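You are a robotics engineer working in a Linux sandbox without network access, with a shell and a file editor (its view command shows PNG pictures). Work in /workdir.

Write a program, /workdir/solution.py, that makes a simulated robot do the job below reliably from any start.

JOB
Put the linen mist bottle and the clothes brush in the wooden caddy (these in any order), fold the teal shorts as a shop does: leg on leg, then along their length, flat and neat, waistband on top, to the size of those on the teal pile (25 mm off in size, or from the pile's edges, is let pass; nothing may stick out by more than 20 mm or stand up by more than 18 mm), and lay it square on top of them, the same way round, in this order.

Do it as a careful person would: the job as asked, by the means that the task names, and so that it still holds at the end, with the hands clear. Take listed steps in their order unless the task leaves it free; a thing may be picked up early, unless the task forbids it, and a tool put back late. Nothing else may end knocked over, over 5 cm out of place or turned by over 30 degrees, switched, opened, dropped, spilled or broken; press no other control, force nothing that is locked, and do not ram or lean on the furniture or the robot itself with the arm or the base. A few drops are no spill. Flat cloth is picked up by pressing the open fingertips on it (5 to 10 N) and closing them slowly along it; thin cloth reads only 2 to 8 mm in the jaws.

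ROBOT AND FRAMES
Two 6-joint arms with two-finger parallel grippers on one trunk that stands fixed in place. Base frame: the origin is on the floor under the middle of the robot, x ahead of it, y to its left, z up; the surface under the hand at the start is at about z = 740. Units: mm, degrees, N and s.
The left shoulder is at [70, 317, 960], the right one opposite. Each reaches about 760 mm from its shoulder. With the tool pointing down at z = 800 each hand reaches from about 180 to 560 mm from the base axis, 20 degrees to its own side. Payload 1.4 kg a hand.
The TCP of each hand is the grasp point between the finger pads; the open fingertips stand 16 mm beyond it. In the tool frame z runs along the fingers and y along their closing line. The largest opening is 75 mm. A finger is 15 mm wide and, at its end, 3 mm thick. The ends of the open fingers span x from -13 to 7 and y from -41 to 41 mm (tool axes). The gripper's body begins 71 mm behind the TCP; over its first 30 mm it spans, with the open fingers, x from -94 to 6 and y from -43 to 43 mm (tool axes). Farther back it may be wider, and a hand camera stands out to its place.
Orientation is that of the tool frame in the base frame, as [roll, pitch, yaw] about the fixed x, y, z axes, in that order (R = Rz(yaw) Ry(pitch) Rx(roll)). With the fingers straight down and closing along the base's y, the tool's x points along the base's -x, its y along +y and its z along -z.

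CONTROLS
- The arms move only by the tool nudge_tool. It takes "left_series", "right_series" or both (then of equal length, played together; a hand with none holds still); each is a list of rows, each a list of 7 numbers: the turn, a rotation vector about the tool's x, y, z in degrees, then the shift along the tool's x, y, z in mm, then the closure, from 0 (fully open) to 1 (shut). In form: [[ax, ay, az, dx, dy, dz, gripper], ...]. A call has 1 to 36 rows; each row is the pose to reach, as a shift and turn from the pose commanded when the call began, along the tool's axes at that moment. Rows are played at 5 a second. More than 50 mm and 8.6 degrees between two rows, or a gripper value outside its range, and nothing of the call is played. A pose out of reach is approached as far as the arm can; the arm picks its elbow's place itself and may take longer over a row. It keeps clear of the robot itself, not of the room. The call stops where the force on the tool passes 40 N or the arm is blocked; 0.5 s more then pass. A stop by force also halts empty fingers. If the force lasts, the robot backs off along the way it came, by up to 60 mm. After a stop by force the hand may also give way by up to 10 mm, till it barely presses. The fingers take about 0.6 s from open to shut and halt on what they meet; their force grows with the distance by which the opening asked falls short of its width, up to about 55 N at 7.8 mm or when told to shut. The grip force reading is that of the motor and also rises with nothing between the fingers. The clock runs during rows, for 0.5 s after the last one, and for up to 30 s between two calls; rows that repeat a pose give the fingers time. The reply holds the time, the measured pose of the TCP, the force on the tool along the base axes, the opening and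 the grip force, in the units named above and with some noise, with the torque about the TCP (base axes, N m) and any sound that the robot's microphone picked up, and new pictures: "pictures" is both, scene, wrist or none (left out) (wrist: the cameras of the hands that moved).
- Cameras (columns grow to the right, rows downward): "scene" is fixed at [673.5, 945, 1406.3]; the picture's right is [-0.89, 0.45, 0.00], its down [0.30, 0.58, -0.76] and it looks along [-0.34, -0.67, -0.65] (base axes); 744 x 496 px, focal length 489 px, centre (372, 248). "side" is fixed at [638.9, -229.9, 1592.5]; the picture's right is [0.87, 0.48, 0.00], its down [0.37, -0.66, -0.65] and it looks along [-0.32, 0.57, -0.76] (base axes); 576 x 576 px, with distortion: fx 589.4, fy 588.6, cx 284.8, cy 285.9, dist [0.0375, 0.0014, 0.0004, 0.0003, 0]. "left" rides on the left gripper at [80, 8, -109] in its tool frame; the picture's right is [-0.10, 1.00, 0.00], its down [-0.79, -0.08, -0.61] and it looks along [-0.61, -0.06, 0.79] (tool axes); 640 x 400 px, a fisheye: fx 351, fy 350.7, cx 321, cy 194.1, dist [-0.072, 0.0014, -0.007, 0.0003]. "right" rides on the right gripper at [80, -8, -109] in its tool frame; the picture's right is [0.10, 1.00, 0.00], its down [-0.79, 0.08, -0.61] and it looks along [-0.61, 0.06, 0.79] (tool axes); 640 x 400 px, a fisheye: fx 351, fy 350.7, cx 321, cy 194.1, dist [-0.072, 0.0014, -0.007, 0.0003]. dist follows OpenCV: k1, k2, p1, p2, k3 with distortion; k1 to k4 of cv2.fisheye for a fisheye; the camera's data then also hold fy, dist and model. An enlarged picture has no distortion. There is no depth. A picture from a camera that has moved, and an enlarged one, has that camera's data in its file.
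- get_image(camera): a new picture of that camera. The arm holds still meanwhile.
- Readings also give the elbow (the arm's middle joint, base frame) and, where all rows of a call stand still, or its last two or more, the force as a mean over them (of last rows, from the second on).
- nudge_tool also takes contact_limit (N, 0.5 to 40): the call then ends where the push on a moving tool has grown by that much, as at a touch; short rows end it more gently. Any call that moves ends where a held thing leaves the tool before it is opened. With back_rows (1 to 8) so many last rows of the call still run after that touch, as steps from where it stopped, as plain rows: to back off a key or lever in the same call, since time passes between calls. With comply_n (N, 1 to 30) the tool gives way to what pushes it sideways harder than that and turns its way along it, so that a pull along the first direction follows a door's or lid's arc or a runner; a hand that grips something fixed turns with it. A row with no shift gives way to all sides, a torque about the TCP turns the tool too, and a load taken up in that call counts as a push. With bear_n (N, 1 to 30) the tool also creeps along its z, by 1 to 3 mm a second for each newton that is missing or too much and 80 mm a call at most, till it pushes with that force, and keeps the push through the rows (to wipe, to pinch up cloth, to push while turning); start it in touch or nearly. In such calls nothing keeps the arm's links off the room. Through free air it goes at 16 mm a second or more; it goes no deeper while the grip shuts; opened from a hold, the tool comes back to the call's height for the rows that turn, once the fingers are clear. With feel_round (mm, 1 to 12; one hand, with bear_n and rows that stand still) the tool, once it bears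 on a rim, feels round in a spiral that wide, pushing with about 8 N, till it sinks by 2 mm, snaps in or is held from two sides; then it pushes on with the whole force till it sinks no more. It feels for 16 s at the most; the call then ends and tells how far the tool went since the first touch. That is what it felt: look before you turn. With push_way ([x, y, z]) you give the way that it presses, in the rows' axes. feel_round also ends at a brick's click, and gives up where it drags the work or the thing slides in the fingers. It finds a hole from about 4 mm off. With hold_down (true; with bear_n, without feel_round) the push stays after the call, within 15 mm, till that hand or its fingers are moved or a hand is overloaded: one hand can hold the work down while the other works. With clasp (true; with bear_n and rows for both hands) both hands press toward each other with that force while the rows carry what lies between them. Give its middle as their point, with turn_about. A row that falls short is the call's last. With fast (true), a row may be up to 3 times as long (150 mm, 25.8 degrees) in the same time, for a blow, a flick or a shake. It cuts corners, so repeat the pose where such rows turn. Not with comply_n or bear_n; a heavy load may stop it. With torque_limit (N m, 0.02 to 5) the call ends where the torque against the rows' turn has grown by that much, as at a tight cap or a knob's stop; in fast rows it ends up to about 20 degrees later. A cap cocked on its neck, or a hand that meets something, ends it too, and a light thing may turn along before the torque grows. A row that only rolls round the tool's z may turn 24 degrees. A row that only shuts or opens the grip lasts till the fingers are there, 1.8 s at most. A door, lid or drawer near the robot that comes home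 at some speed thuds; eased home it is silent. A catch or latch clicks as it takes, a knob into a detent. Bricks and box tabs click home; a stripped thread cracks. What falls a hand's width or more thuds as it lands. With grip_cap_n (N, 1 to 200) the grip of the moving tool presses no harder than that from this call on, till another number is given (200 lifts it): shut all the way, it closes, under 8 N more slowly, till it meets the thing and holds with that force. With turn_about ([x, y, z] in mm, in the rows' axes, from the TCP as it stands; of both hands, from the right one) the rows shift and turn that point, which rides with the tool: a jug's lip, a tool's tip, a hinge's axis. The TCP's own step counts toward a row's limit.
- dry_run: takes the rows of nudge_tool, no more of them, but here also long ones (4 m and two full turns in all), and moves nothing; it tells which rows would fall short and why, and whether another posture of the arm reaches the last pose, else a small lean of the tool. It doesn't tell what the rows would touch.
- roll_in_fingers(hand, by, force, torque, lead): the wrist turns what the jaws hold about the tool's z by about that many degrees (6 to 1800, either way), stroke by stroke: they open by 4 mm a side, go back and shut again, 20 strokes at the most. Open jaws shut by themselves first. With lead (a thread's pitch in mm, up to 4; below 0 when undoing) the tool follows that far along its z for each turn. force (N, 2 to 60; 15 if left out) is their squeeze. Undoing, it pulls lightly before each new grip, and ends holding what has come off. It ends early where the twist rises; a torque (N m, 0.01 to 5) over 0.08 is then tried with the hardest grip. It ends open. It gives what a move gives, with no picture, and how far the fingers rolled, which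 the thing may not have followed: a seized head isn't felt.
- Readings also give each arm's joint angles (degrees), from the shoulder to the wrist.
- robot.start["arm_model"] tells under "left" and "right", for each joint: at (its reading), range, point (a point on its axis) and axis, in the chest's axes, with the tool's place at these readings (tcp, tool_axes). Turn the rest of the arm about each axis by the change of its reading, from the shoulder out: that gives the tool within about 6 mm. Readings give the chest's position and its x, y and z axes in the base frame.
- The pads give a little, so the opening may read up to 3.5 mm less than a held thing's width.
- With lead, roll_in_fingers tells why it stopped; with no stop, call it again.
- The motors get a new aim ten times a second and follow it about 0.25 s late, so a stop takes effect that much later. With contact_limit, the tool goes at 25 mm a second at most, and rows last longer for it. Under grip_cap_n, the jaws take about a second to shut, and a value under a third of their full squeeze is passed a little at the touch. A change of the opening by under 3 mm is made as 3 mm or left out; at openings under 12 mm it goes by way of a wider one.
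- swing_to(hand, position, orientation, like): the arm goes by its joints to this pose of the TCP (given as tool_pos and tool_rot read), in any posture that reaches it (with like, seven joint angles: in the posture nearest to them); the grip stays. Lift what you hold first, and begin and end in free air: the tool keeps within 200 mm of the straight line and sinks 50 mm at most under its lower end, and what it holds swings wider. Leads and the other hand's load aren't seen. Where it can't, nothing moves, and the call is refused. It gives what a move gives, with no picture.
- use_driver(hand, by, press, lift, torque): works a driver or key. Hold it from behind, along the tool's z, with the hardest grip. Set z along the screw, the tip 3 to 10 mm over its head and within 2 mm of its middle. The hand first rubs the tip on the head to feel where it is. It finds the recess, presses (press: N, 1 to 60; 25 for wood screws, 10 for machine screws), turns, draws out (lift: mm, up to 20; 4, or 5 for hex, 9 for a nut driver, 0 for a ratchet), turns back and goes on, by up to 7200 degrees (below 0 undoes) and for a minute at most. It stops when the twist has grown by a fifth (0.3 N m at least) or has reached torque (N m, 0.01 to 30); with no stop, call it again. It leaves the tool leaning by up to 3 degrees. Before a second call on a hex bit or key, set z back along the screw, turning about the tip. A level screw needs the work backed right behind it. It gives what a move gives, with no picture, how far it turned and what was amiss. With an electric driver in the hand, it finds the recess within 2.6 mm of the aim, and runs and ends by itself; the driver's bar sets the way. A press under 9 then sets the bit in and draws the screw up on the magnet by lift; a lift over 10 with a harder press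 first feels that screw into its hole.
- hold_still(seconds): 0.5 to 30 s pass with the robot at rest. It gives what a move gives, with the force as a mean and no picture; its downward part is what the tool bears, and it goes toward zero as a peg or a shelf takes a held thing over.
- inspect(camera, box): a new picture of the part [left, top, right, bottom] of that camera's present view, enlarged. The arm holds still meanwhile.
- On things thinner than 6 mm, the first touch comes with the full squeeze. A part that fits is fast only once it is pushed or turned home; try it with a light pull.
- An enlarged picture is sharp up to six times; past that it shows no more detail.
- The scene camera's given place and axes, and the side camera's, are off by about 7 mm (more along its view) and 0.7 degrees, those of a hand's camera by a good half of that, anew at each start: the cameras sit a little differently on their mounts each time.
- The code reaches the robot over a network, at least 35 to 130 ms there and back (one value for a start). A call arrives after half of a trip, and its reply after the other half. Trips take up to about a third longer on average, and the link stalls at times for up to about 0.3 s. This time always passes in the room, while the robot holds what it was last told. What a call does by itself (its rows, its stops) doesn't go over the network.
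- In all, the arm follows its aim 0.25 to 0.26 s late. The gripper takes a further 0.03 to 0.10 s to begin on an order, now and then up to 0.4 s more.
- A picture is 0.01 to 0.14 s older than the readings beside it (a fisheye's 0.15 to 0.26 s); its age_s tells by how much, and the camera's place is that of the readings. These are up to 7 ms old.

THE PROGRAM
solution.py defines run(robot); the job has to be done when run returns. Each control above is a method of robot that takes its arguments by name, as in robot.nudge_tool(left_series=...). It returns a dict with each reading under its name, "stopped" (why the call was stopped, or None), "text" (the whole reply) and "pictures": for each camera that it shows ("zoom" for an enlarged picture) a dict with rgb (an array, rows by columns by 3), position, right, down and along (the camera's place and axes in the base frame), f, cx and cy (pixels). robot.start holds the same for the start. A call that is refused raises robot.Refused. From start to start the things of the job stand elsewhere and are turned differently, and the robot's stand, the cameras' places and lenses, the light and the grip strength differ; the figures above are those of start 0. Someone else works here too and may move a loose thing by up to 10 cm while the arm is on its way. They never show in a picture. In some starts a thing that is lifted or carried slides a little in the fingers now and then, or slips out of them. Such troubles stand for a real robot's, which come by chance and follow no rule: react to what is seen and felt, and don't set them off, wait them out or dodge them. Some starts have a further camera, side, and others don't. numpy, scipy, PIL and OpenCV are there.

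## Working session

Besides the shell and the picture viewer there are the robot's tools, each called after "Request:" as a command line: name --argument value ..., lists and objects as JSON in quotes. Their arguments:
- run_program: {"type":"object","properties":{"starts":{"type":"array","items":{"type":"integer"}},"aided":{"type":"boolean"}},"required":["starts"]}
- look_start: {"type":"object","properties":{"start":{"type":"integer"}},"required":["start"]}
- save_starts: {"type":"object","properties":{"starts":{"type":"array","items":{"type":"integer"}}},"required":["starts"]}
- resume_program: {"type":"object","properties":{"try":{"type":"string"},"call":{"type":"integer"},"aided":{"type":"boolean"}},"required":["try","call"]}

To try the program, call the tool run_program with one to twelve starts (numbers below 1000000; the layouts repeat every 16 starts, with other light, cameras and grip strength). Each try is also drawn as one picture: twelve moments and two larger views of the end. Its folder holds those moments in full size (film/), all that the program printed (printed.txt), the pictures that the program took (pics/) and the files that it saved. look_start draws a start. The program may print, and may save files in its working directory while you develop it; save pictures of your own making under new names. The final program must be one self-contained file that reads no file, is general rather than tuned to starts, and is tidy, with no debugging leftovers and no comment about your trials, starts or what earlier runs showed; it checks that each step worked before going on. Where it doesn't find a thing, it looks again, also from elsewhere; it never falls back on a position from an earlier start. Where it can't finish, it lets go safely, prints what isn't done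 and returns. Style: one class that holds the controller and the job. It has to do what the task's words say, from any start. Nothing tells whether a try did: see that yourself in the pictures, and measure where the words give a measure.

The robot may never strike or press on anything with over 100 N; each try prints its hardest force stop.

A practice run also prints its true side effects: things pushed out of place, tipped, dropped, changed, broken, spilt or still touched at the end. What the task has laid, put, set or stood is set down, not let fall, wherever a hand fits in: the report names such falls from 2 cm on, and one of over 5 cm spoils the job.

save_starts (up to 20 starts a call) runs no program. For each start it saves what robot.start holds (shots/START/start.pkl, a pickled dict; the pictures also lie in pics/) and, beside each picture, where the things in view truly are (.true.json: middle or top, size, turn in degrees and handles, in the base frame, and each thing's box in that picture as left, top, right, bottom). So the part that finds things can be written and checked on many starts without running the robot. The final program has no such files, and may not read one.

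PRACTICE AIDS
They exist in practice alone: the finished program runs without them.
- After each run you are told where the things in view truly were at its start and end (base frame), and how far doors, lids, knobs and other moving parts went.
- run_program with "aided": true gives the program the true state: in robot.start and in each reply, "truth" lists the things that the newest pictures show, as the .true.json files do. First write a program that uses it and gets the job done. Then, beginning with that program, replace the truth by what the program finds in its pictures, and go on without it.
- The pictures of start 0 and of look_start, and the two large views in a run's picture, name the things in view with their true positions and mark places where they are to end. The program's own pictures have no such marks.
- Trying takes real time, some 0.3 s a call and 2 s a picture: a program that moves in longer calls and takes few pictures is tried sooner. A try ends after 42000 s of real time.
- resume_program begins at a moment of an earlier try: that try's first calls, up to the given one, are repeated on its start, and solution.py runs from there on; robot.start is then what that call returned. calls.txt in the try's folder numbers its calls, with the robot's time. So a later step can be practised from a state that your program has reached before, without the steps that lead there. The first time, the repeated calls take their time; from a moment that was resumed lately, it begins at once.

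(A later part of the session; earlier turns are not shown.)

```bash
cd /workdir; cat dev/tail.py dev/var.py dev/x5.py dev/mk2.sh; cat src/h_run.py
```

```text
import types, sys, os, pickle, time, traceback, re
np.set_printoptions(suppress=True, linewidth=200)
P = dict(u=34, v=30, stroke=290, reach=780, least=30, below=258, skew=5, high=1005, low=790, lag=6, final=-1, pull=10, bite=2, wait=1.0, inset=48, opening=74, force=9,
         s2=0.45, d2=60, taut=18, pu=15, rswing=5)
START = int(os.getcwd().split('start')[-1]) if 'start' in os.getcwd() else 0


class Dev(Job):
    def __init__(self, robot):
        super().__init__(types.SimpleNamespace(start=robot.start, Refused=robot.Refused))
        self.w0 = time.time(); self.views = []; self.trail = []; self.notes = []; self.truth = {}; self.calls = 0; self.stage = 'start'
        self.seen(robot.start); self.calls = 0
        for name in ('get_image', 'nudge_tool', 'swing_to', 'hold_still', 'dry_run', 'inspect'):
            setattr(self.robot, name, self.wrap(name, getattr(robot, name, None)))

    def wrap(self, name, f):
        def call(**k):
            try: r = f(**k)
            except self.robot.Refused as e:
                print('  REFUSED', self.calls, self.stage, name, str(e)[:200]); raise
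            self.seen(r); return r
        return call

    def seen(self, reply):
        self.calls += 1
        things = reply.get('truth') or []
        if reply.get('pictures'):
            for name in {t['name'] for t in things}:
                new = [t for t in things if t['name'] == name]; old = self.truth.get(name); self.truth[name] = new
                c = lambda t: np.array(t.get('centre', t.get('top')))
                if old and name != 'teal shorts' and len(old) == len(new) and np.linalg.norm(c(old[0]) - c(new[0])) > 8: print('  MOVED', self.calls, name, c(old[0]), c(new[0]), new[0].get('yaw'), new[0].get('tilt'))
        if reply.get('stopped'): print('  STOP', self.calls, self.stage, reply['stopped'][:60])
        for k in reply:
            if 'out of reach' in k: print('  SHORT', self.calls, self.stage, k[:5], reply[k][:150])
        if 'left_tool_pos' in reply: self.trail.append((self.calls, {k: v for k, v in reply.items() if k not in ('pictures', 'truth', 'text', 'arm_model')}))

    def view(self, hand):
        v = super().view(hand)
        self.views.append(dict(v, rgb=cv2.imencode('.png', v['rgb'])[1], stage=self.stage, call=self.calls))
        return v

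    def note(self, tag, *hands):
        self.stage = tag
        for h in hands: self.view(h)
        r = self.reading
        self.notes.append(dict(tag=tag, call=self.calls, truth=dict(self.truth), pose={h: self.pose(h) for h in HANDS}, goal=dict(self.goal), ordered=dict(self.ordered), gap={h: self.gap(h) for h in HANDS}, views=len(self.views)))
        print(tag, self.calls, 't', round(r['t']), 'w', round(time.time() - self.w0), *[f"{h[0]}{self.pose(h)[0].round().astype(int)} {self.gap(h)}/{r[h + '_gripper_force']:.0f} e{turn_vector(self.goal[h][1].T @ self.pose(h)[1]).round().astype(int)}" for h in HANDS])

    def peek(self):
        self.robot.get_image(camera='scene'); self.tell()

    def tell(self):
        t = self.truth['teal shorts'][0]; print('TRUE', np.round(t['own_corners']).astype(int).tolist(), t['neck'], t['top_z'])

    def tellp(self, tag=''):
        t = self.truth['teal shorts'][0]; ps = self.truth['folded teal shorts']; p = max(ps, key=lambda p: p.get('centre', p.get('top'))[2])
        h = (p['yaw'] + 90 + 90) % 180 - 90; c = at_level(p.get('centre', p.get('top')), 0) - 139 * way(h) + 158.5 * way(h + 90)
        f = lambda q: [round((q - c) @ way(h)), round((q - c) @ way(h + 90)), round(q[2])]
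        print('UV', tag, 'hem', *[f(np.array(q)) for q in t['own_corners'][:2]], 'waist', *[f(np.array(q)) for q in t['own_corners'][2:]], 'neck', f(np.array(t['neck'])), 'top', t['top_z'], *(['C'] + [f(np.array(q)) for q in t['corners']] if tag == 'end' else []), 'pile', c[:2].round(), round(h, 1))

    def save(self):
        pickle.dump(dict(views=self.views, trail=self.trail, notes=self.notes, cal=self.calibration, P=P, start={k: v for k, v in self.robot.start.items() if k != 'pictures'}), open('log.pkl', 'wb'))


RESUME = {}


def run(robot):
    out, sys.stdout = sys.stdout, open('log.txt', 'w', buffering=1)
    if START in RESUME:
        d = pickle.load(open(f'/workdir/runs/{RESUME[START][0]}_start{START}/log.pkl', 'rb')); n = [n for n in d['notes'] if n['tag'] == RESUME[START][1]][-1]
        class Proxy:
            start = d['start']
            def __getattr__(s, k): return getattr(robot, k)
        job = Dev(Proxy()); job.calibration = d['cal']; job.goal = dict(n['goal']); job.ordered = dict(n['ordered']); job.truth = dict(n['truth'])
        job.old = [dict(v, rgb=cv2.imdecode(v['rgb'], 1)) for v in d['views'][:n['views']]]; job.N = {n['tag']: n for n in d['notes']}
        job.reading = job.robot.hold_still(seconds=0.5)
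    else:
        job = Dev(robot)
    try:
        job.work()
    except Exception:
        traceback.print_exc(file=sys.stdout); print('CRASH', file=out)
    job.save(); sys.stdout = out

F = dict(rswing=20)
VAR = {0: {}, 1: F, 2: {}, 3: F, 4: {}, 7: F, 12: {}, 14: {}}

def work(self):
    P.update(VAR.get(START, {}))
    views = self.look_round(SURVEY); self.calibrate(views)
    self.fold_leg_on_leg(self.find_open_shorts(views))
    halved = self.find_halved_shorts(self.look_round(OVER_SHORTS))
    self.note("halved"); self.tell()
    print("halved", halved[0].round(), round(halved[1], 1), halved[2].min(0).round(), halved[2].max(0).round())
    pile = self.find_pile(self.look_round({RIGHT: OVER_PILE}), halved[0])
    print("pile", np.round(np.hstack(pile)))
    self.note("pile"); self.tellp('before')
    self.fold_onto_pile(halved, pile)
    self.move(RIGHT, grip=0)
    self.look_round({RIGHT: OVER_PILE[:1]})
    self.note("released"); self.tellp('released')
    self.swing(RIGHT, at_level(pile[0] - 250 * way(pile[1] + 90), TABLE + 130), pointing(pile[1]))
    self.flatten(pile)
    at = lambda u, v, z: at_level(pile[0] + u * way(pile[1]) + v * way(pile[1] + 90), z); h = pile[1]
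    self.look_round({RIGHT: [(at(0, -200, 960), h, -12), (at(100, -40, 960), h - 80, -10), (at(90, -290, 960), h + 70, -10)]})
    self.note("end"); self.tellp('end')
Dev.work = work
#!/bin/bash
cd /workdir; cat src/[a-h]_*.py "${@:-dev/tail.py}" > solution.py; python3 -m py_compile solution.py && wc -l solution.py

    def work(self):
        views = self.look_round(SURVEY)
        self.calibrate(views)
        self.rest(RIGHT)
        self.stow("bottle", self.find_bottle, TABLE + 72, BOTTLE)
        self.stow("brush", self.find_brush, TABLE + 21, BRUSH[1])
        self.note("stowed")
        shorts = self.find_open_shorts(self.look_round(OVER_SHORTS))
        print("shorts", np.round(np.hstack(shorts)))
        self.fold_leg_on_leg(shorts)
        halved = self.find_halved_shorts(self.look_round(OVER_SHORTS))
        self.note("halved")
        print("halved", halved[0].round(), round(halved[1], 1), halved[2].min(0).round(), halved[2].max(0).round())
        pile = self.find_pile(self.look_round({RIGHT: OVER_PILE}), halved[0])
        print("pile", np.round(np.hstack(pile)))
        self.note("pile")
        self.fold_onto_pile(halved, pile)
        self.move(RIGHT, grip=0)
        self.look_round({RIGHT: OVER_PILE[:1]})
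        self.note("released")
        self.swing(RIGHT, at_level(pile[0] - 250 * way(pile[1] + 90), TABLE + 130), pointing(pile[1]))
        self.flatten(pile)
        self.look_round({RIGHT: OVER_PILE})
        self.note("end")
```

```bash
cd /workdir; cat src/d_see.py src/e_find.py src/f_things.py
```

```text
    # ---- the hand cameras ----

    def view(self, hand):
        """A new picture of a hand's camera, taken at rest, with the readings that place it."""
        self.reading = self.robot.hold_still(seconds=0.6)
        view = dict(self.robot.get_image(camera=hand)["pictures"][hand])
        view.update(hand=hand, joints=self.read_joints(hand), read=self.read_pose(hand))
        return view

    def look(self, hand, tip, yaw, ahead):
        """A view from a lookout."""
        if np.linalg.norm(self.goal[hand][0] - tip) > 1:
            self.swing(hand, tip, pointing(yaw, ahead))
        return self.view(hand)

    def look_round(self, lookouts):
        """Views from the lookouts of one hand after the other, while the other hand rests."""
        views = []
        for hand, places in lookouts.items():
            self.rest(RIGHT if hand == LEFT else LEFT)
            views += [self.look(hand, *place) for place in places]
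        return views

    def camera(self, view, calibration=None):
        """The true place of a view's camera and its axes (right, down, along) as columns."""
        if calibration is None:
            calibration = self.calibration[view["hand"]]
        tip0, tool0 = view["read"]
        tip, tool = self.corrected(view["hand"], view["joints"], tip0, tool0, calibration)
        place = tip + tool @ (tool0.T @ (view["position"] - tip0) + calibration[12:15])
        axes = np.column_stack([view["right"], view["down"], view["along"]])
        return place, tool @ turn(calibration[9:12]) @ tool0.T @ axes

    @staticmethod
    def stretch(view, angle):
        """The fisheye's radius in the picture over the angle from its axis."""
        return np.polyval([*view["dist"][::-1], 1], angle ** 2)

    def rays(self, view, pixels):
        """Directions of pixels (column, row) in the camera's axes."""
        flat = (pixels + 0.5 - [view["cx"], view["cy"]]) / [view["f"], view["fy"]]
        angle = radius = np.maximum(np.linalg.norm(flat, axis=1), 1e-9)
        for _ in range(8):
            angle = radius / self.stretch(view, angle)
        return np.column_stack([flat * (np.sin(angle) / radius)[:, None], np.cos(angle)])

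    def project(self, view, points, calibration=None):
        """Pixels of points; those far outside the picture are put at (-1000, -1000)."""
        place, axes = self.camera(view, calibration)
        local = (points - place) @ axes
        radius = np.maximum(np.hypot(local[..., 0], local[..., 1]), 1e-9)
        angle = np.arctan2(radius, local[..., 2])
        flat = local[..., :2] * (angle * self.stretch(view, angle) / radius)[..., None]
        pixels = flat * [view["f"], view["fy"]] + [view["cx"] - 0.5, view["cy"] - 0.5]
        return np.where(angle[..., None] < 1.0, pixels, -1000).astype(np.float32)

    @staticmethod
    def onto(place, rays, z):
        """Where rays from a place meet the level z."""
        return place + rays * ((z - place[2]) / np.minimum(rays[:, 2], -1e-3))[:, None]

    def colours(self, view):
        """The smoothed picture, and masks of teal cloth, wood, the bottle's shoulder and what may hide them."""
        if "colours" not in view:
            rgb = cv2.GaussianBlur(view["rgb"].astype(np.float32), (0, 0), 0.8)
            red, green, blue = np.moveaxis(rgb, -1, 0)
            teal = ndimage.binary_opening((np.minimum(green, 1.2 * blue) - red) / (green + red + 20) > 0.15)
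            dark = ~teal & (rgb.max(-1) < 85)
            pixels = self.project(view, at_level(GRID[20:-20:8, 20:-20:8], TABLE))
            bare = cv2.remap((~teal & ~dark).astype(np.uint8), pixels, None, cv2.INTER_NEAREST) > 0
            table = np.median(cv2.remap(rgb, pixels, None, cv2.INTER_NEAREST)[bare], 0) if bare.any() else 200
            red, green, blue = np.moveaxis(np.log((rgb + 5) / (table + 5)), -1, 0)
            wood = ndimage.binary_opening((red - blue > 0.3) & (rgb[..., 0] > 50))
            purple = ndimage.binary_opening((blue - green > 0.18) & (red - green > 0.03) & (blue > red)
                                            & (rgb[..., 2] > 60))
            bottle = np.zeros(purple.shape, np.uint8)
            if purple.any():
                cv2.fillConvexPoly(bottle, cv2.convexHull(cv2.findNonZero(largest(purple).astype(np.uint8))), 1)
            white = ~teal & (blue - red > 0.1)
            hidden = ndimage.binary_dilation(ndimage.binary_opening(dark & ~wood & (bottle == 0), iterations=3),
                                             iterations=3)
            view["colours"] = {"rgb": rgb, "teal": (teal, hidden | white | (bottle > 0)),
                               "wood": (wood, hidden | white | (bottle > 0)), "bottle": (bottle > 0, hidden)}
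        return view["colours"]

    def outline(self, view):
        """Rays to points where teal cloth meets the bright table, and to points just beside
        them along that edge."""
        rgb, teal = self.colours(view)["rgb"], self.colours(view)["teal"][0]
        contours = cv2.findContours(teal.astype(np.uint8), cv2.RETR_LIST, cv2.CHAIN_APPROX_NONE)[0]
        pixels, tangents = [np.empty((0, 2))], [np.empty((0, 2))]
        for contour in (c[:, 0].astype(float) for c in contours if len(c) > 60):
            smooth = ndimage.gaussian_filter1d(contour, 3, axis=0, mode="wrap")
            along = np.roll(smooth, -1, 0) - np.roll(smooth, 1, 0)
            pixels.append(contour[::3])
            tangents.append((along / (np.linalg.norm(along, axis=1, keepdims=True) + 1e-9))[::3])
        pixels, tangents = np.vstack(pixels), np.vstack(tangents)
        normals = tangents[:, ::-1] * [-1, 1]
        steps = np.arange(-3, 4.1, 0.5)
        across = pixels[:, None] + steps[:, None] * normals[:, None]
        red = ndimage.map_coordinates(rgb[..., 0], [across[..., 1], across[..., 0]], order=1, cval=np.nan)
        rise = red[:, -1] - red[:, 0]
        good = rise > 50
        share = np.clip((red[good] - red[good, :1]) / rise[good, None], 0, 1)
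        pixels = pixels[good] + normals[good] * (steps[-1] + 0.25 - 0.5 * share.sum(1))[:, None]
        return self.rays(view, pixels), self.rays(view, pixels + tangents[good])

    def calibrate(self, views):
        """Correct both arms so that all their views show the flat cloth's edges in one place.
        Returns by how much the views still disagree."""
        edges = [self.outline(view) for view in views]
        checks = [self.hand_check([view for view in views if view["hand"] == hand]) for hand in HANDS]
        for reach in (90, 60, 45, 30, 20, 14, 10, 7, 5, 5, 5):
            traces = [self.trace(view, *edge) for view, edge in zip(views, edges)]
            owner = np.concatenate([np.full(len(t[0]), k) for k, t in enumerate(traces)])
            points, normals, slopes, noise = (np.concatenate(part) for part in zip(*traces))
            keys = np.column_stack([points, 1.5 * reach * normals])
            rows, misses, weights = [], [], []
            for k in np.unique(owner):
                own = np.flatnonzero(owner == k)
                distance, nearest = cKDTree(keys[own]).query(keys, distance_upper_bound=reach + 2)
                a = np.flatnonzero(np.isfinite(distance) & (owner != k))
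                b = own[nearest[a]]
                normal = (normals[a] + normals[b]) / 2
                miss = ((points[a] - points[b]) * normal).sum(1)
                rows.append(np.einsum("ni,nij->nj", normal, slopes[a] - slopes[b]))
                misses.append(miss)
                weights.append(1 / (noise[a] ** 2 + noise[b] ** 2) / (1 + (3 * miss / reach) ** 2))
            rows, misses = np.vstack(rows), np.concatenate(misses)
            weights = np.concatenate(weights) * 0.1 / reach
            normal, pull = rows.T @ (rows * weights[:, None]), rows.T @ (weights * misses)
            for k, (hand, check) in enumerate(zip(HANDS, checks)):
                own = slice(k * len(USUAL), (k + 1) * len(USUAL))
                miss, slope = slopes_of(check, self.calibration[hand])
                normal[own, own] += slope.T @ slope
                pull[own] += slope.T @ miss
            for hand, step in zip(HANDS, np.split(np.linalg.solve(normal, pull), 2)):
                self.calibration[hand] = self.calibration[hand] - step
        return np.median(np.abs(misses))

    def hand_check(self, views):
        """A function that tells how far a calibration strays from what else is known: the usual
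        values, small errors in the middle of the arm's reach, and the fingertips as seen."""
        view, hand = views[0], views[0]["hand"]
        middle = at_level(self.arms[hand]["points"][0] + [340, 0, 0], TABLE + 210)
        joints = self.posture(hand, middle, pointing())[0]

        def fingertips(calibration):
            tip, tool = self.corrected(hand, view["joints"], *view["read"], calibration)
            return self.project(view, tip + np.array([[7, -39.2, 0], [7, 39.2, 0]]) @ tool.T, calibration)

        brightest, seen = np.max([v["rgb"][..., 1] for v in views], 0), []
        for left, top in fingertips(USUAL).astype(int) - 35:
            window = brightest[top:top + 70, left:left + 70]
            rows, columns = np.nonzero(largest(window < 0.4 * np.percentile(window, 90)))
            seen.append([left + columns[rows < rows.min() + 3].mean(), top + rows.min() - 0.5])
        trust = 0.5 * (np.abs(fingertips(USUAL) - seen).max() < 33)
        return lambda calibration: np.r_[
            (calibration - USUAL) / SPREAD, trust * (fingertips(calibration) - seen).ravel(),
            (self.corrected(hand, joints, middle, pointing(), calibration)[0] - middle) / 3]

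    def trace(self, view, rays, beside):
        """An outline on the table: its points, their normals, how the points move with the
        calibration of both arms, and how unsure they are."""
        def cast(directions, calibration):
            place, axes = self.camera(view, calibration)
            return self.onto(place, directions @ axes.T, CLOTH)[:, :2]

        calibration = self.calibration[view["hand"]]
        down = -(rays @ self.camera(view)[1].T)[:, 2]
        rays, beside, down = rays[down > 0.5], beside[down > 0.5], down[down > 0.5]
        points, slope = slopes_of(lambda changed: cast(rays, changed), calibration)
        normals = (cast(beside, calibration) - points)[:, ::-1] * [-1, 1]
        slopes = np.concatenate([slope * (hand == view["hand"]) for hand in HANDS], -1)
        return points, normals / np.linalg.norm(normals, axis=1, keepdims=True), slopes, 0.7 / down ** 2

    # ---- finding things ----

    def evidence(self, views, kind, heights):
        """For each cell of the table: 1 where the views show this kind of thing at all these
        heights, -1 where they show something else, 0 where it is hidden."""
        balance, seen = np.zeros((2, *GRID.shape[:2]))
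        for view in views:
            mask, hidden = self.colours(view)[kind]
            place = self.camera(view)[0]
            layers = np.dstack([mask, ~mask & ~hidden]).astype(np.float32)
            levels = np.array([cv2.remap(layers, self.project(view, at_level(GRID, z)), None, cv2.INTER_LINEAR)
                               for z in heights])
            hit, miss = levels[..., 0].min(0), levels[..., 1].max(0)
            weight = (1 + ((GRID - place[:2]) ** 2).sum(-1) / (place[2] - TABLE) ** 2) ** -3.0
            balance += weight * (hit - miss)
            seen += weight * (hit + miss)
        return (balance / np.maximum(seen, 0.002)).astype(np.float32)

    def teal_patches(self, views, heights):
        """The points of each connected patch of teal, the largest first."""
        labels, count = ndimage.label(ndimage.binary_opening(self.evidence(views, "teal", heights) > 0.1))
        return sorted((at_level(GRID[labels == k + 1], 0) for k in range(count)), key=len, reverse=True)

    @staticmethod
    def find_shape(evidence, length, width=None, least=0.9):
        """Middle and heading of the block, or without a width of the disc, that fits the evidence
        best. A perfect fit scores 2; None if none reaches the least score."""
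        half = int(0.4 * length) + 8
        cells = np.moveaxis(np.mgrid[-half:half + 1, -half:half + 1], 0, -1) * CELL
        found = None
        for heading in range(-90, 90, 3 if width else 180):
            along, across = np.abs(cells @ way(heading)[:2]), np.abs(cells @ way(heading + 90)[:2])
            beyond = np.maximum(along - length / 2, across - width / 2) if width else np.hypot(along, across) - length / 2
            inside = np.clip(-beyond / 6, 0, 1)
            ring = np.clip(1 - np.abs(beyond - 6) / 6, 0, 1)
            scores = cv2.filter2D(evidence, -1, inside / inside.sum() - ring / ring.sum(), borderType=cv2.BORDER_CONSTANT)
            if scores.max() > least:
                least, found = scores.max(), (at_level(GRID[np.unravel_index(scores.argmax(), scores.shape)], 0), heading)
        return found

    def find_brush(self, views):
        """The brush where it lies outside the caddy; inside, its wood does not stand out."""
        evidence = self.evidence(views, "wood", (TABLE + BRUSH[2] - 10, TABLE + BRUSH[2] - 1))
        evidence[self.in_caddy(at_level(GRID, 0), 5)] = -1
        return self.find_shape(evidence, *BRUSH[:2], least=1.2)

    def find_caddy(self, views):
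        return self.find_shape(self.evidence(views, "wood", (TABLE + 2, TABLE + CADDY[2])), *CADDY[:2])

    def find_bottle(self, views):
        return self.find_shape(self.evidence(views, "bottle", (TABLE + SHOULDER - 5, TABLE + SHOULDER + 9)), BOTTLE)

    def find_open_shorts(self, views):
        """The shorts as they lie open: heading from hem to waist, and on their centre line the
        places of the hem, the crotch and the waist's edge; also their area. Or None."""
        for points in self.teal_patches(views, (CLOTH,))[:1]:
            cells = np.round((points[:, :2] - GRID[0, 0]) / CELL).astype(np.int32)
            cloth, hull = np.zeros((2, *GRID.shape[:2]), np.uint8)
            cloth[tuple(cells.T)] = 1
            cv2.fillConvexPoly(hull, cv2.convexHull(cells[:, ::-1].copy()), 1)
            gaps = ndimage.binary_opening(hull > cloth, iterations=5)
            if not gaps.any():
                return None
            gap = at_level(GRID[largest(gaps)], 0)
            heading = azimuth(points.mean(0) - gap.mean(0))
            for _ in range(3):
                along, across = (points - gap.mean(0)) @ way(heading), (points - gap.mean(0)) @ way(heading + 90)
                hems = [np.percentile(along[np.abs(across - side * 160) < 90], 0.5) for side in (1, -1)]
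                heading -= np.degrees((hems[0] - hems[1]) / 320)
            line = along[np.abs(across) < 4]
            ends = np.mean(hems) - CELL, line.min(), line.max()
            if 80 < ends[1] - ends[0] < 0.7 * (ends[2] - ends[0]):
                return heading, *(gap.mean(0) + end * way(heading) for end in ends), len(points) * CELL ** 2
        return None

    def find_halved_shorts(self, views):
        """The shorts as they lie leg on leg: the corner where the fold meets the waist, the
        fold's heading towards it, and the cloth's points as (below the waist, right of the fold)."""
        for points in self.teal_patches(views, (CLOTH + 3,))[:1]:
            heading = 0
            for _ in range(4):
                along, across = points @ way(heading), points @ way(heading + 90)
                left = [np.percentile(across[np.abs(along.max() - along - below) < 30], 99.5) for below in (70, 240)]
                heading += np.degrees((left[0] - left[1]) / 170)
            waist = np.percentile(along[across > left[0] - 150], 99.5)
            corner = waist * way(heading) + np.mean(left) * way(heading + 90)
            return corner, heading, np.column_stack([waist - along, np.mean(left) - across])
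        return None

    def find_pile(self, views, shorts):
        """The pile beside the shorts: its corner where both folds meet, its heading from the fold
        to the waistband, its length and its width. Or None."""
        for points in self.teal_patches(views, (TABLE + 8, TABLE + 26))[:3]:
            middle, sides, heading = cv2.minAreaRect(points[:, :2].astype(np.float32))
            middle, (length, width), heading = at_level(middle, 0), sorted(sides), heading + 90 * (sides[0] < sides[1])
            if np.linalg.norm(middle - shorts) < 200 or not 200 < length < width < 400:
                continue
            heading += 90 * np.sign((middle - points.mean(0)) @ way(heading + 90))
            for _ in range(3):
                along, across = points @ way(heading), points @ way(heading + 90)
                left = [np.percentile(across[np.abs(along - along.min() - length * share) < 30], 99)
                        for share in (0.25, 0.75)]
                heading += np.degrees((left[1] - left[0]) / (length / 2))
            near = np.percentile(along, 1) - 0.01 * length
            corner = near * way(heading) + (np.mean(left) + 0.01 * width) * way(heading + 90)
            return corner, (heading + 180) % 360 - 180, along.max() - near, np.ptp(across)
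        return None


    # ---- the bottle and the brush ----

    def seek(self, find):
        """Look for a thing from one lookout after the other. Returns the views that show it."""
        views = []
        for lookout in OVER_THINGS:
            views.append(self.look(LEFT, *lookout))
            for some in (views[-1:], views):
                if find(some):
                    return some
        return []

    def seek_caddy(self):
        """Find the caddy, and measure it and what stands in it from close by."""
        for _ in range(3):
            roughly = self.find_caddy(self.seek(self.find_caddy))
            if roughly:
                yaw = self.bearing(roughly[0])
                view = self.look(LEFT, at_level(roughly[0] - 90 * way(yaw), TABLE + 185), yaw, 5)
                self.caddy = self.find_caddy([view])
                self.watched = self.find_caddy([self.look(RIGHT, *WATCH)])
                if self.caddy and np.linalg.norm(self.caddy[0] - roughly[0]) < 30:
                    bottle = self.find_bottle([view])
                    self.bottle = bottle[0] if bottle and self.in_caddy(bottle[0]) else None
                    return
        raise RuntimeError("the caddy was not found")

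    def caddy_moved(self):
        """Look at the caddy with the free hand, and take note if it has been moved."""
        seen = self.watched and self.find_caddy([self.look(RIGHT, *WATCH)])
        if not seen:
            return False
        shift, spin = seen[0] - self.watched[0], nearest_heading(seen[1] - self.watched[1], 0, 90)
        print("   watch", shift, spin)
        if np.linalg.norm(shift) < 14 and abs(spin) < 14:
            return False
        if self.bottle is not None:
            self.bottle = self.caddy[0] + shift + turn(spin * UP) @ (self.bottle - self.caddy[0])
        self.caddy, self.watched = (self.caddy[0] + shift, self.caddy[1] + spin), seen
        return True

    def in_caddy(self, points, margin=0):
        middle, heading = self.caddy
        return ((np.abs((points - middle) @ way(heading)) < CADDY[0] / 2 + margin)
                & (np.abs((points - middle) @ way(heading + 90)) < CADDY[1] / 2 + margin))

    def bearing(self, point):
        """The azimuth at which the left arm reaches for a point."""
        return azimuth(point - self.arms[LEFT]["points"][0])

    def room(self):
        """Where in the caddy the next thing goes, and the heading of the hand that puts it there:
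        the bottle in a far corner, the brush in the lane beside the bottle."""
        middle, heading = self.caddy
        yaw = nearest_heading(heading, self.bearing(middle) - 12, 90)
        ahead, left = way(yaw), way(yaw + 90)
        along, across = np.array(CADDY[:2])[::1 if round((yaw - heading) / 90) % 2 == 0 else -1] / 2 - CADDY_WALL
        if self.bottle is None:
            place = middle + (along - BOTTLE / 2 - 9) * ahead + (across - BOTTLE / 2 - 10) * left
            return place, self.bearing(place)
        aside = (self.bottle - middle) @ left
        lane = min((abs(aside) - BOTTLE / 2 - across) / 2, BRUSH[1] / 2 + 11 - across)
        return middle - (along - BRUSH[0] / 2) / 4 * ahead + np.copysign(1, aside) * lane * left, yaw

    def hold_for(self, thing, middle, heading):
        """Yaw and forward swing of a hand that gets to a thing and can also set it down level."""
        room = at_level(self.room()[0], middle[2])
        tool = self.forward(LEFT, self.joints_for(LEFT, room, pointing(self.bearing(room))))[1]
        needed = np.clip(np.degrees(np.arccos(-tool[2, 2])) + 3, 20 if thing == "bottle" else 36, 45)
        yaws = (self.bearing(middle) - np.array([0, 30, 60]) if thing == "bottle"
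                else [nearest_heading(heading, self.bearing(middle) - 20, 180)])
        for lean in np.arange(needed, -10, -10):
            for yaw in yaws:
                tool = pointing(yaw, lean)
                way_in = middle - 12 * way(self.bearing(middle)) + np.outer([-110, -64, -24, TIP], tool[:, 2])
                if self.passable(LEFT, way_in, tool):
                    return yaw, lean
        raise RuntimeError(f"the {thing} is out of reach")

    def pick_up(self, views, find, middle, tool, width):
        """Take hold of a thing if a last look from close by shows it still there. Tells whether it is held."""
        before = middle - 64 * tool[:, 2]
        self.swing(LEFT, at_level(before, TABLE + 190), tool)
        self.move(LEFT, before, grip=0)
        close = self.view(LEFT)
        again, both = find([close]), find([*views, close])
        self.note("before"); print("   again", again, both)
        if again and both and np.linalg.norm((again[0] - middle)[:2]) < 20:
            if self.move(LEFT, at_level(both[0], middle[2]) + TIP * tool[:, 2], speed=120):
                self.move(LEFT, grip=1, grip_cap_n=30)
                if abs(self.gap(LEFT) - width) < 7:
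                    return True
        self.let_go(0)
        return False

    def let_go(self, grip):
        """Open the left hand this far and draw it back and up."""
        self.move(LEFT, grip=grip, grip_cap_n=200)
        back = self.goal[LEFT][0] - 70 * self.goal[LEFT][1][:, 2]
        self.follow([{LEFT: (back, self.goal[LEFT][1], grip)},
                     {LEFT: (at_level(back, TABLE + 190), self.goal[LEFT][1], 0)}])

    def lower(self, tip):
        """Lower the left hand towards a place till it meets something. Returns how far above the
        place that is. A touch counts when it is felt twice, as the joints' friction can feign one."""
        above = np.inf
        for _ in range(6):
            done = self.move(LEFT, tip, speed=25, contact_limit=14)
            last, above = above, self.pose(LEFT)[0][2] - tip[2]
            print("   lower", round(above, 1), (self.reading["stopped"] or "")[50:130])
            if done or above < 12 or last - above < 3:
                break
        return above

    def set_down(self, height, lean, width):
        """Carry the held thing to its room in the caddy and set it down. Tells whether it was
        held all the way."""
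        def held():
            return self.gap(LEFT) > width - 10

        clear, inward = CADDY[2] + 14, 0
        for _ in range(5):
            self.move(LEFT, at_level(self.goal[LEFT][0], height + clear + TIP * self.goal[LEFT][1][2, 2]), speed=120)
            self.caddy_moved()
            place, yaw = self.room()
            tool = pointing(yaw, lean)
            tip = at_level(place + inward * way(azimuth(self.caddy[0] - place)), height) + TIP * tool[:, 2]
            path = [tip + clear * UP]
            if self.bottle is not None and np.linalg.norm(path[0] - self.goal[LEFT][0]) > 25:
                # The brush comes up its lane from behind, so as to keep clear of the bottle.
                path.insert(0, path[0] - 110 * way(yaw))
            if held() and (not self.follow([{LEFT: (point, tool, 1)} for point in path], speed=150) or self.caddy_moved()):
                continue
            self.note("over")
            if not held() or self.lower(tip) < 20:
                break
            inward += 8
        self.note("down")
        arrived = held()
        self.let_go(1 - (width + 10) / OPENING)
        return arrived

    def stow(self, thing, find, height, width):
        """Put a thing in the caddy; it is held at this height, where it has this width."""
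        put = False
        for _ in range(6):
            self.seek_caddy()
            if thing == "bottle" and self.bottle is not None:
                return
            views = self.seek(find)
            found = find(views)
            self.note(thing); print("   found", found, self.caddy, self.bottle)
            if not found:
                if put and thing == "brush":
                    return
                break
            middle = at_level(found[0], height)
            yaw, lean = self.hold_for(thing, middle, found[1])
            print("   hold", round(yaw), round(lean))
            put = self.pick_up(views, find, middle, pointing(yaw, lean), width) and self.set_down(height, lean, width)
        raise RuntimeError(f"the {thing} is not in the caddy")
```

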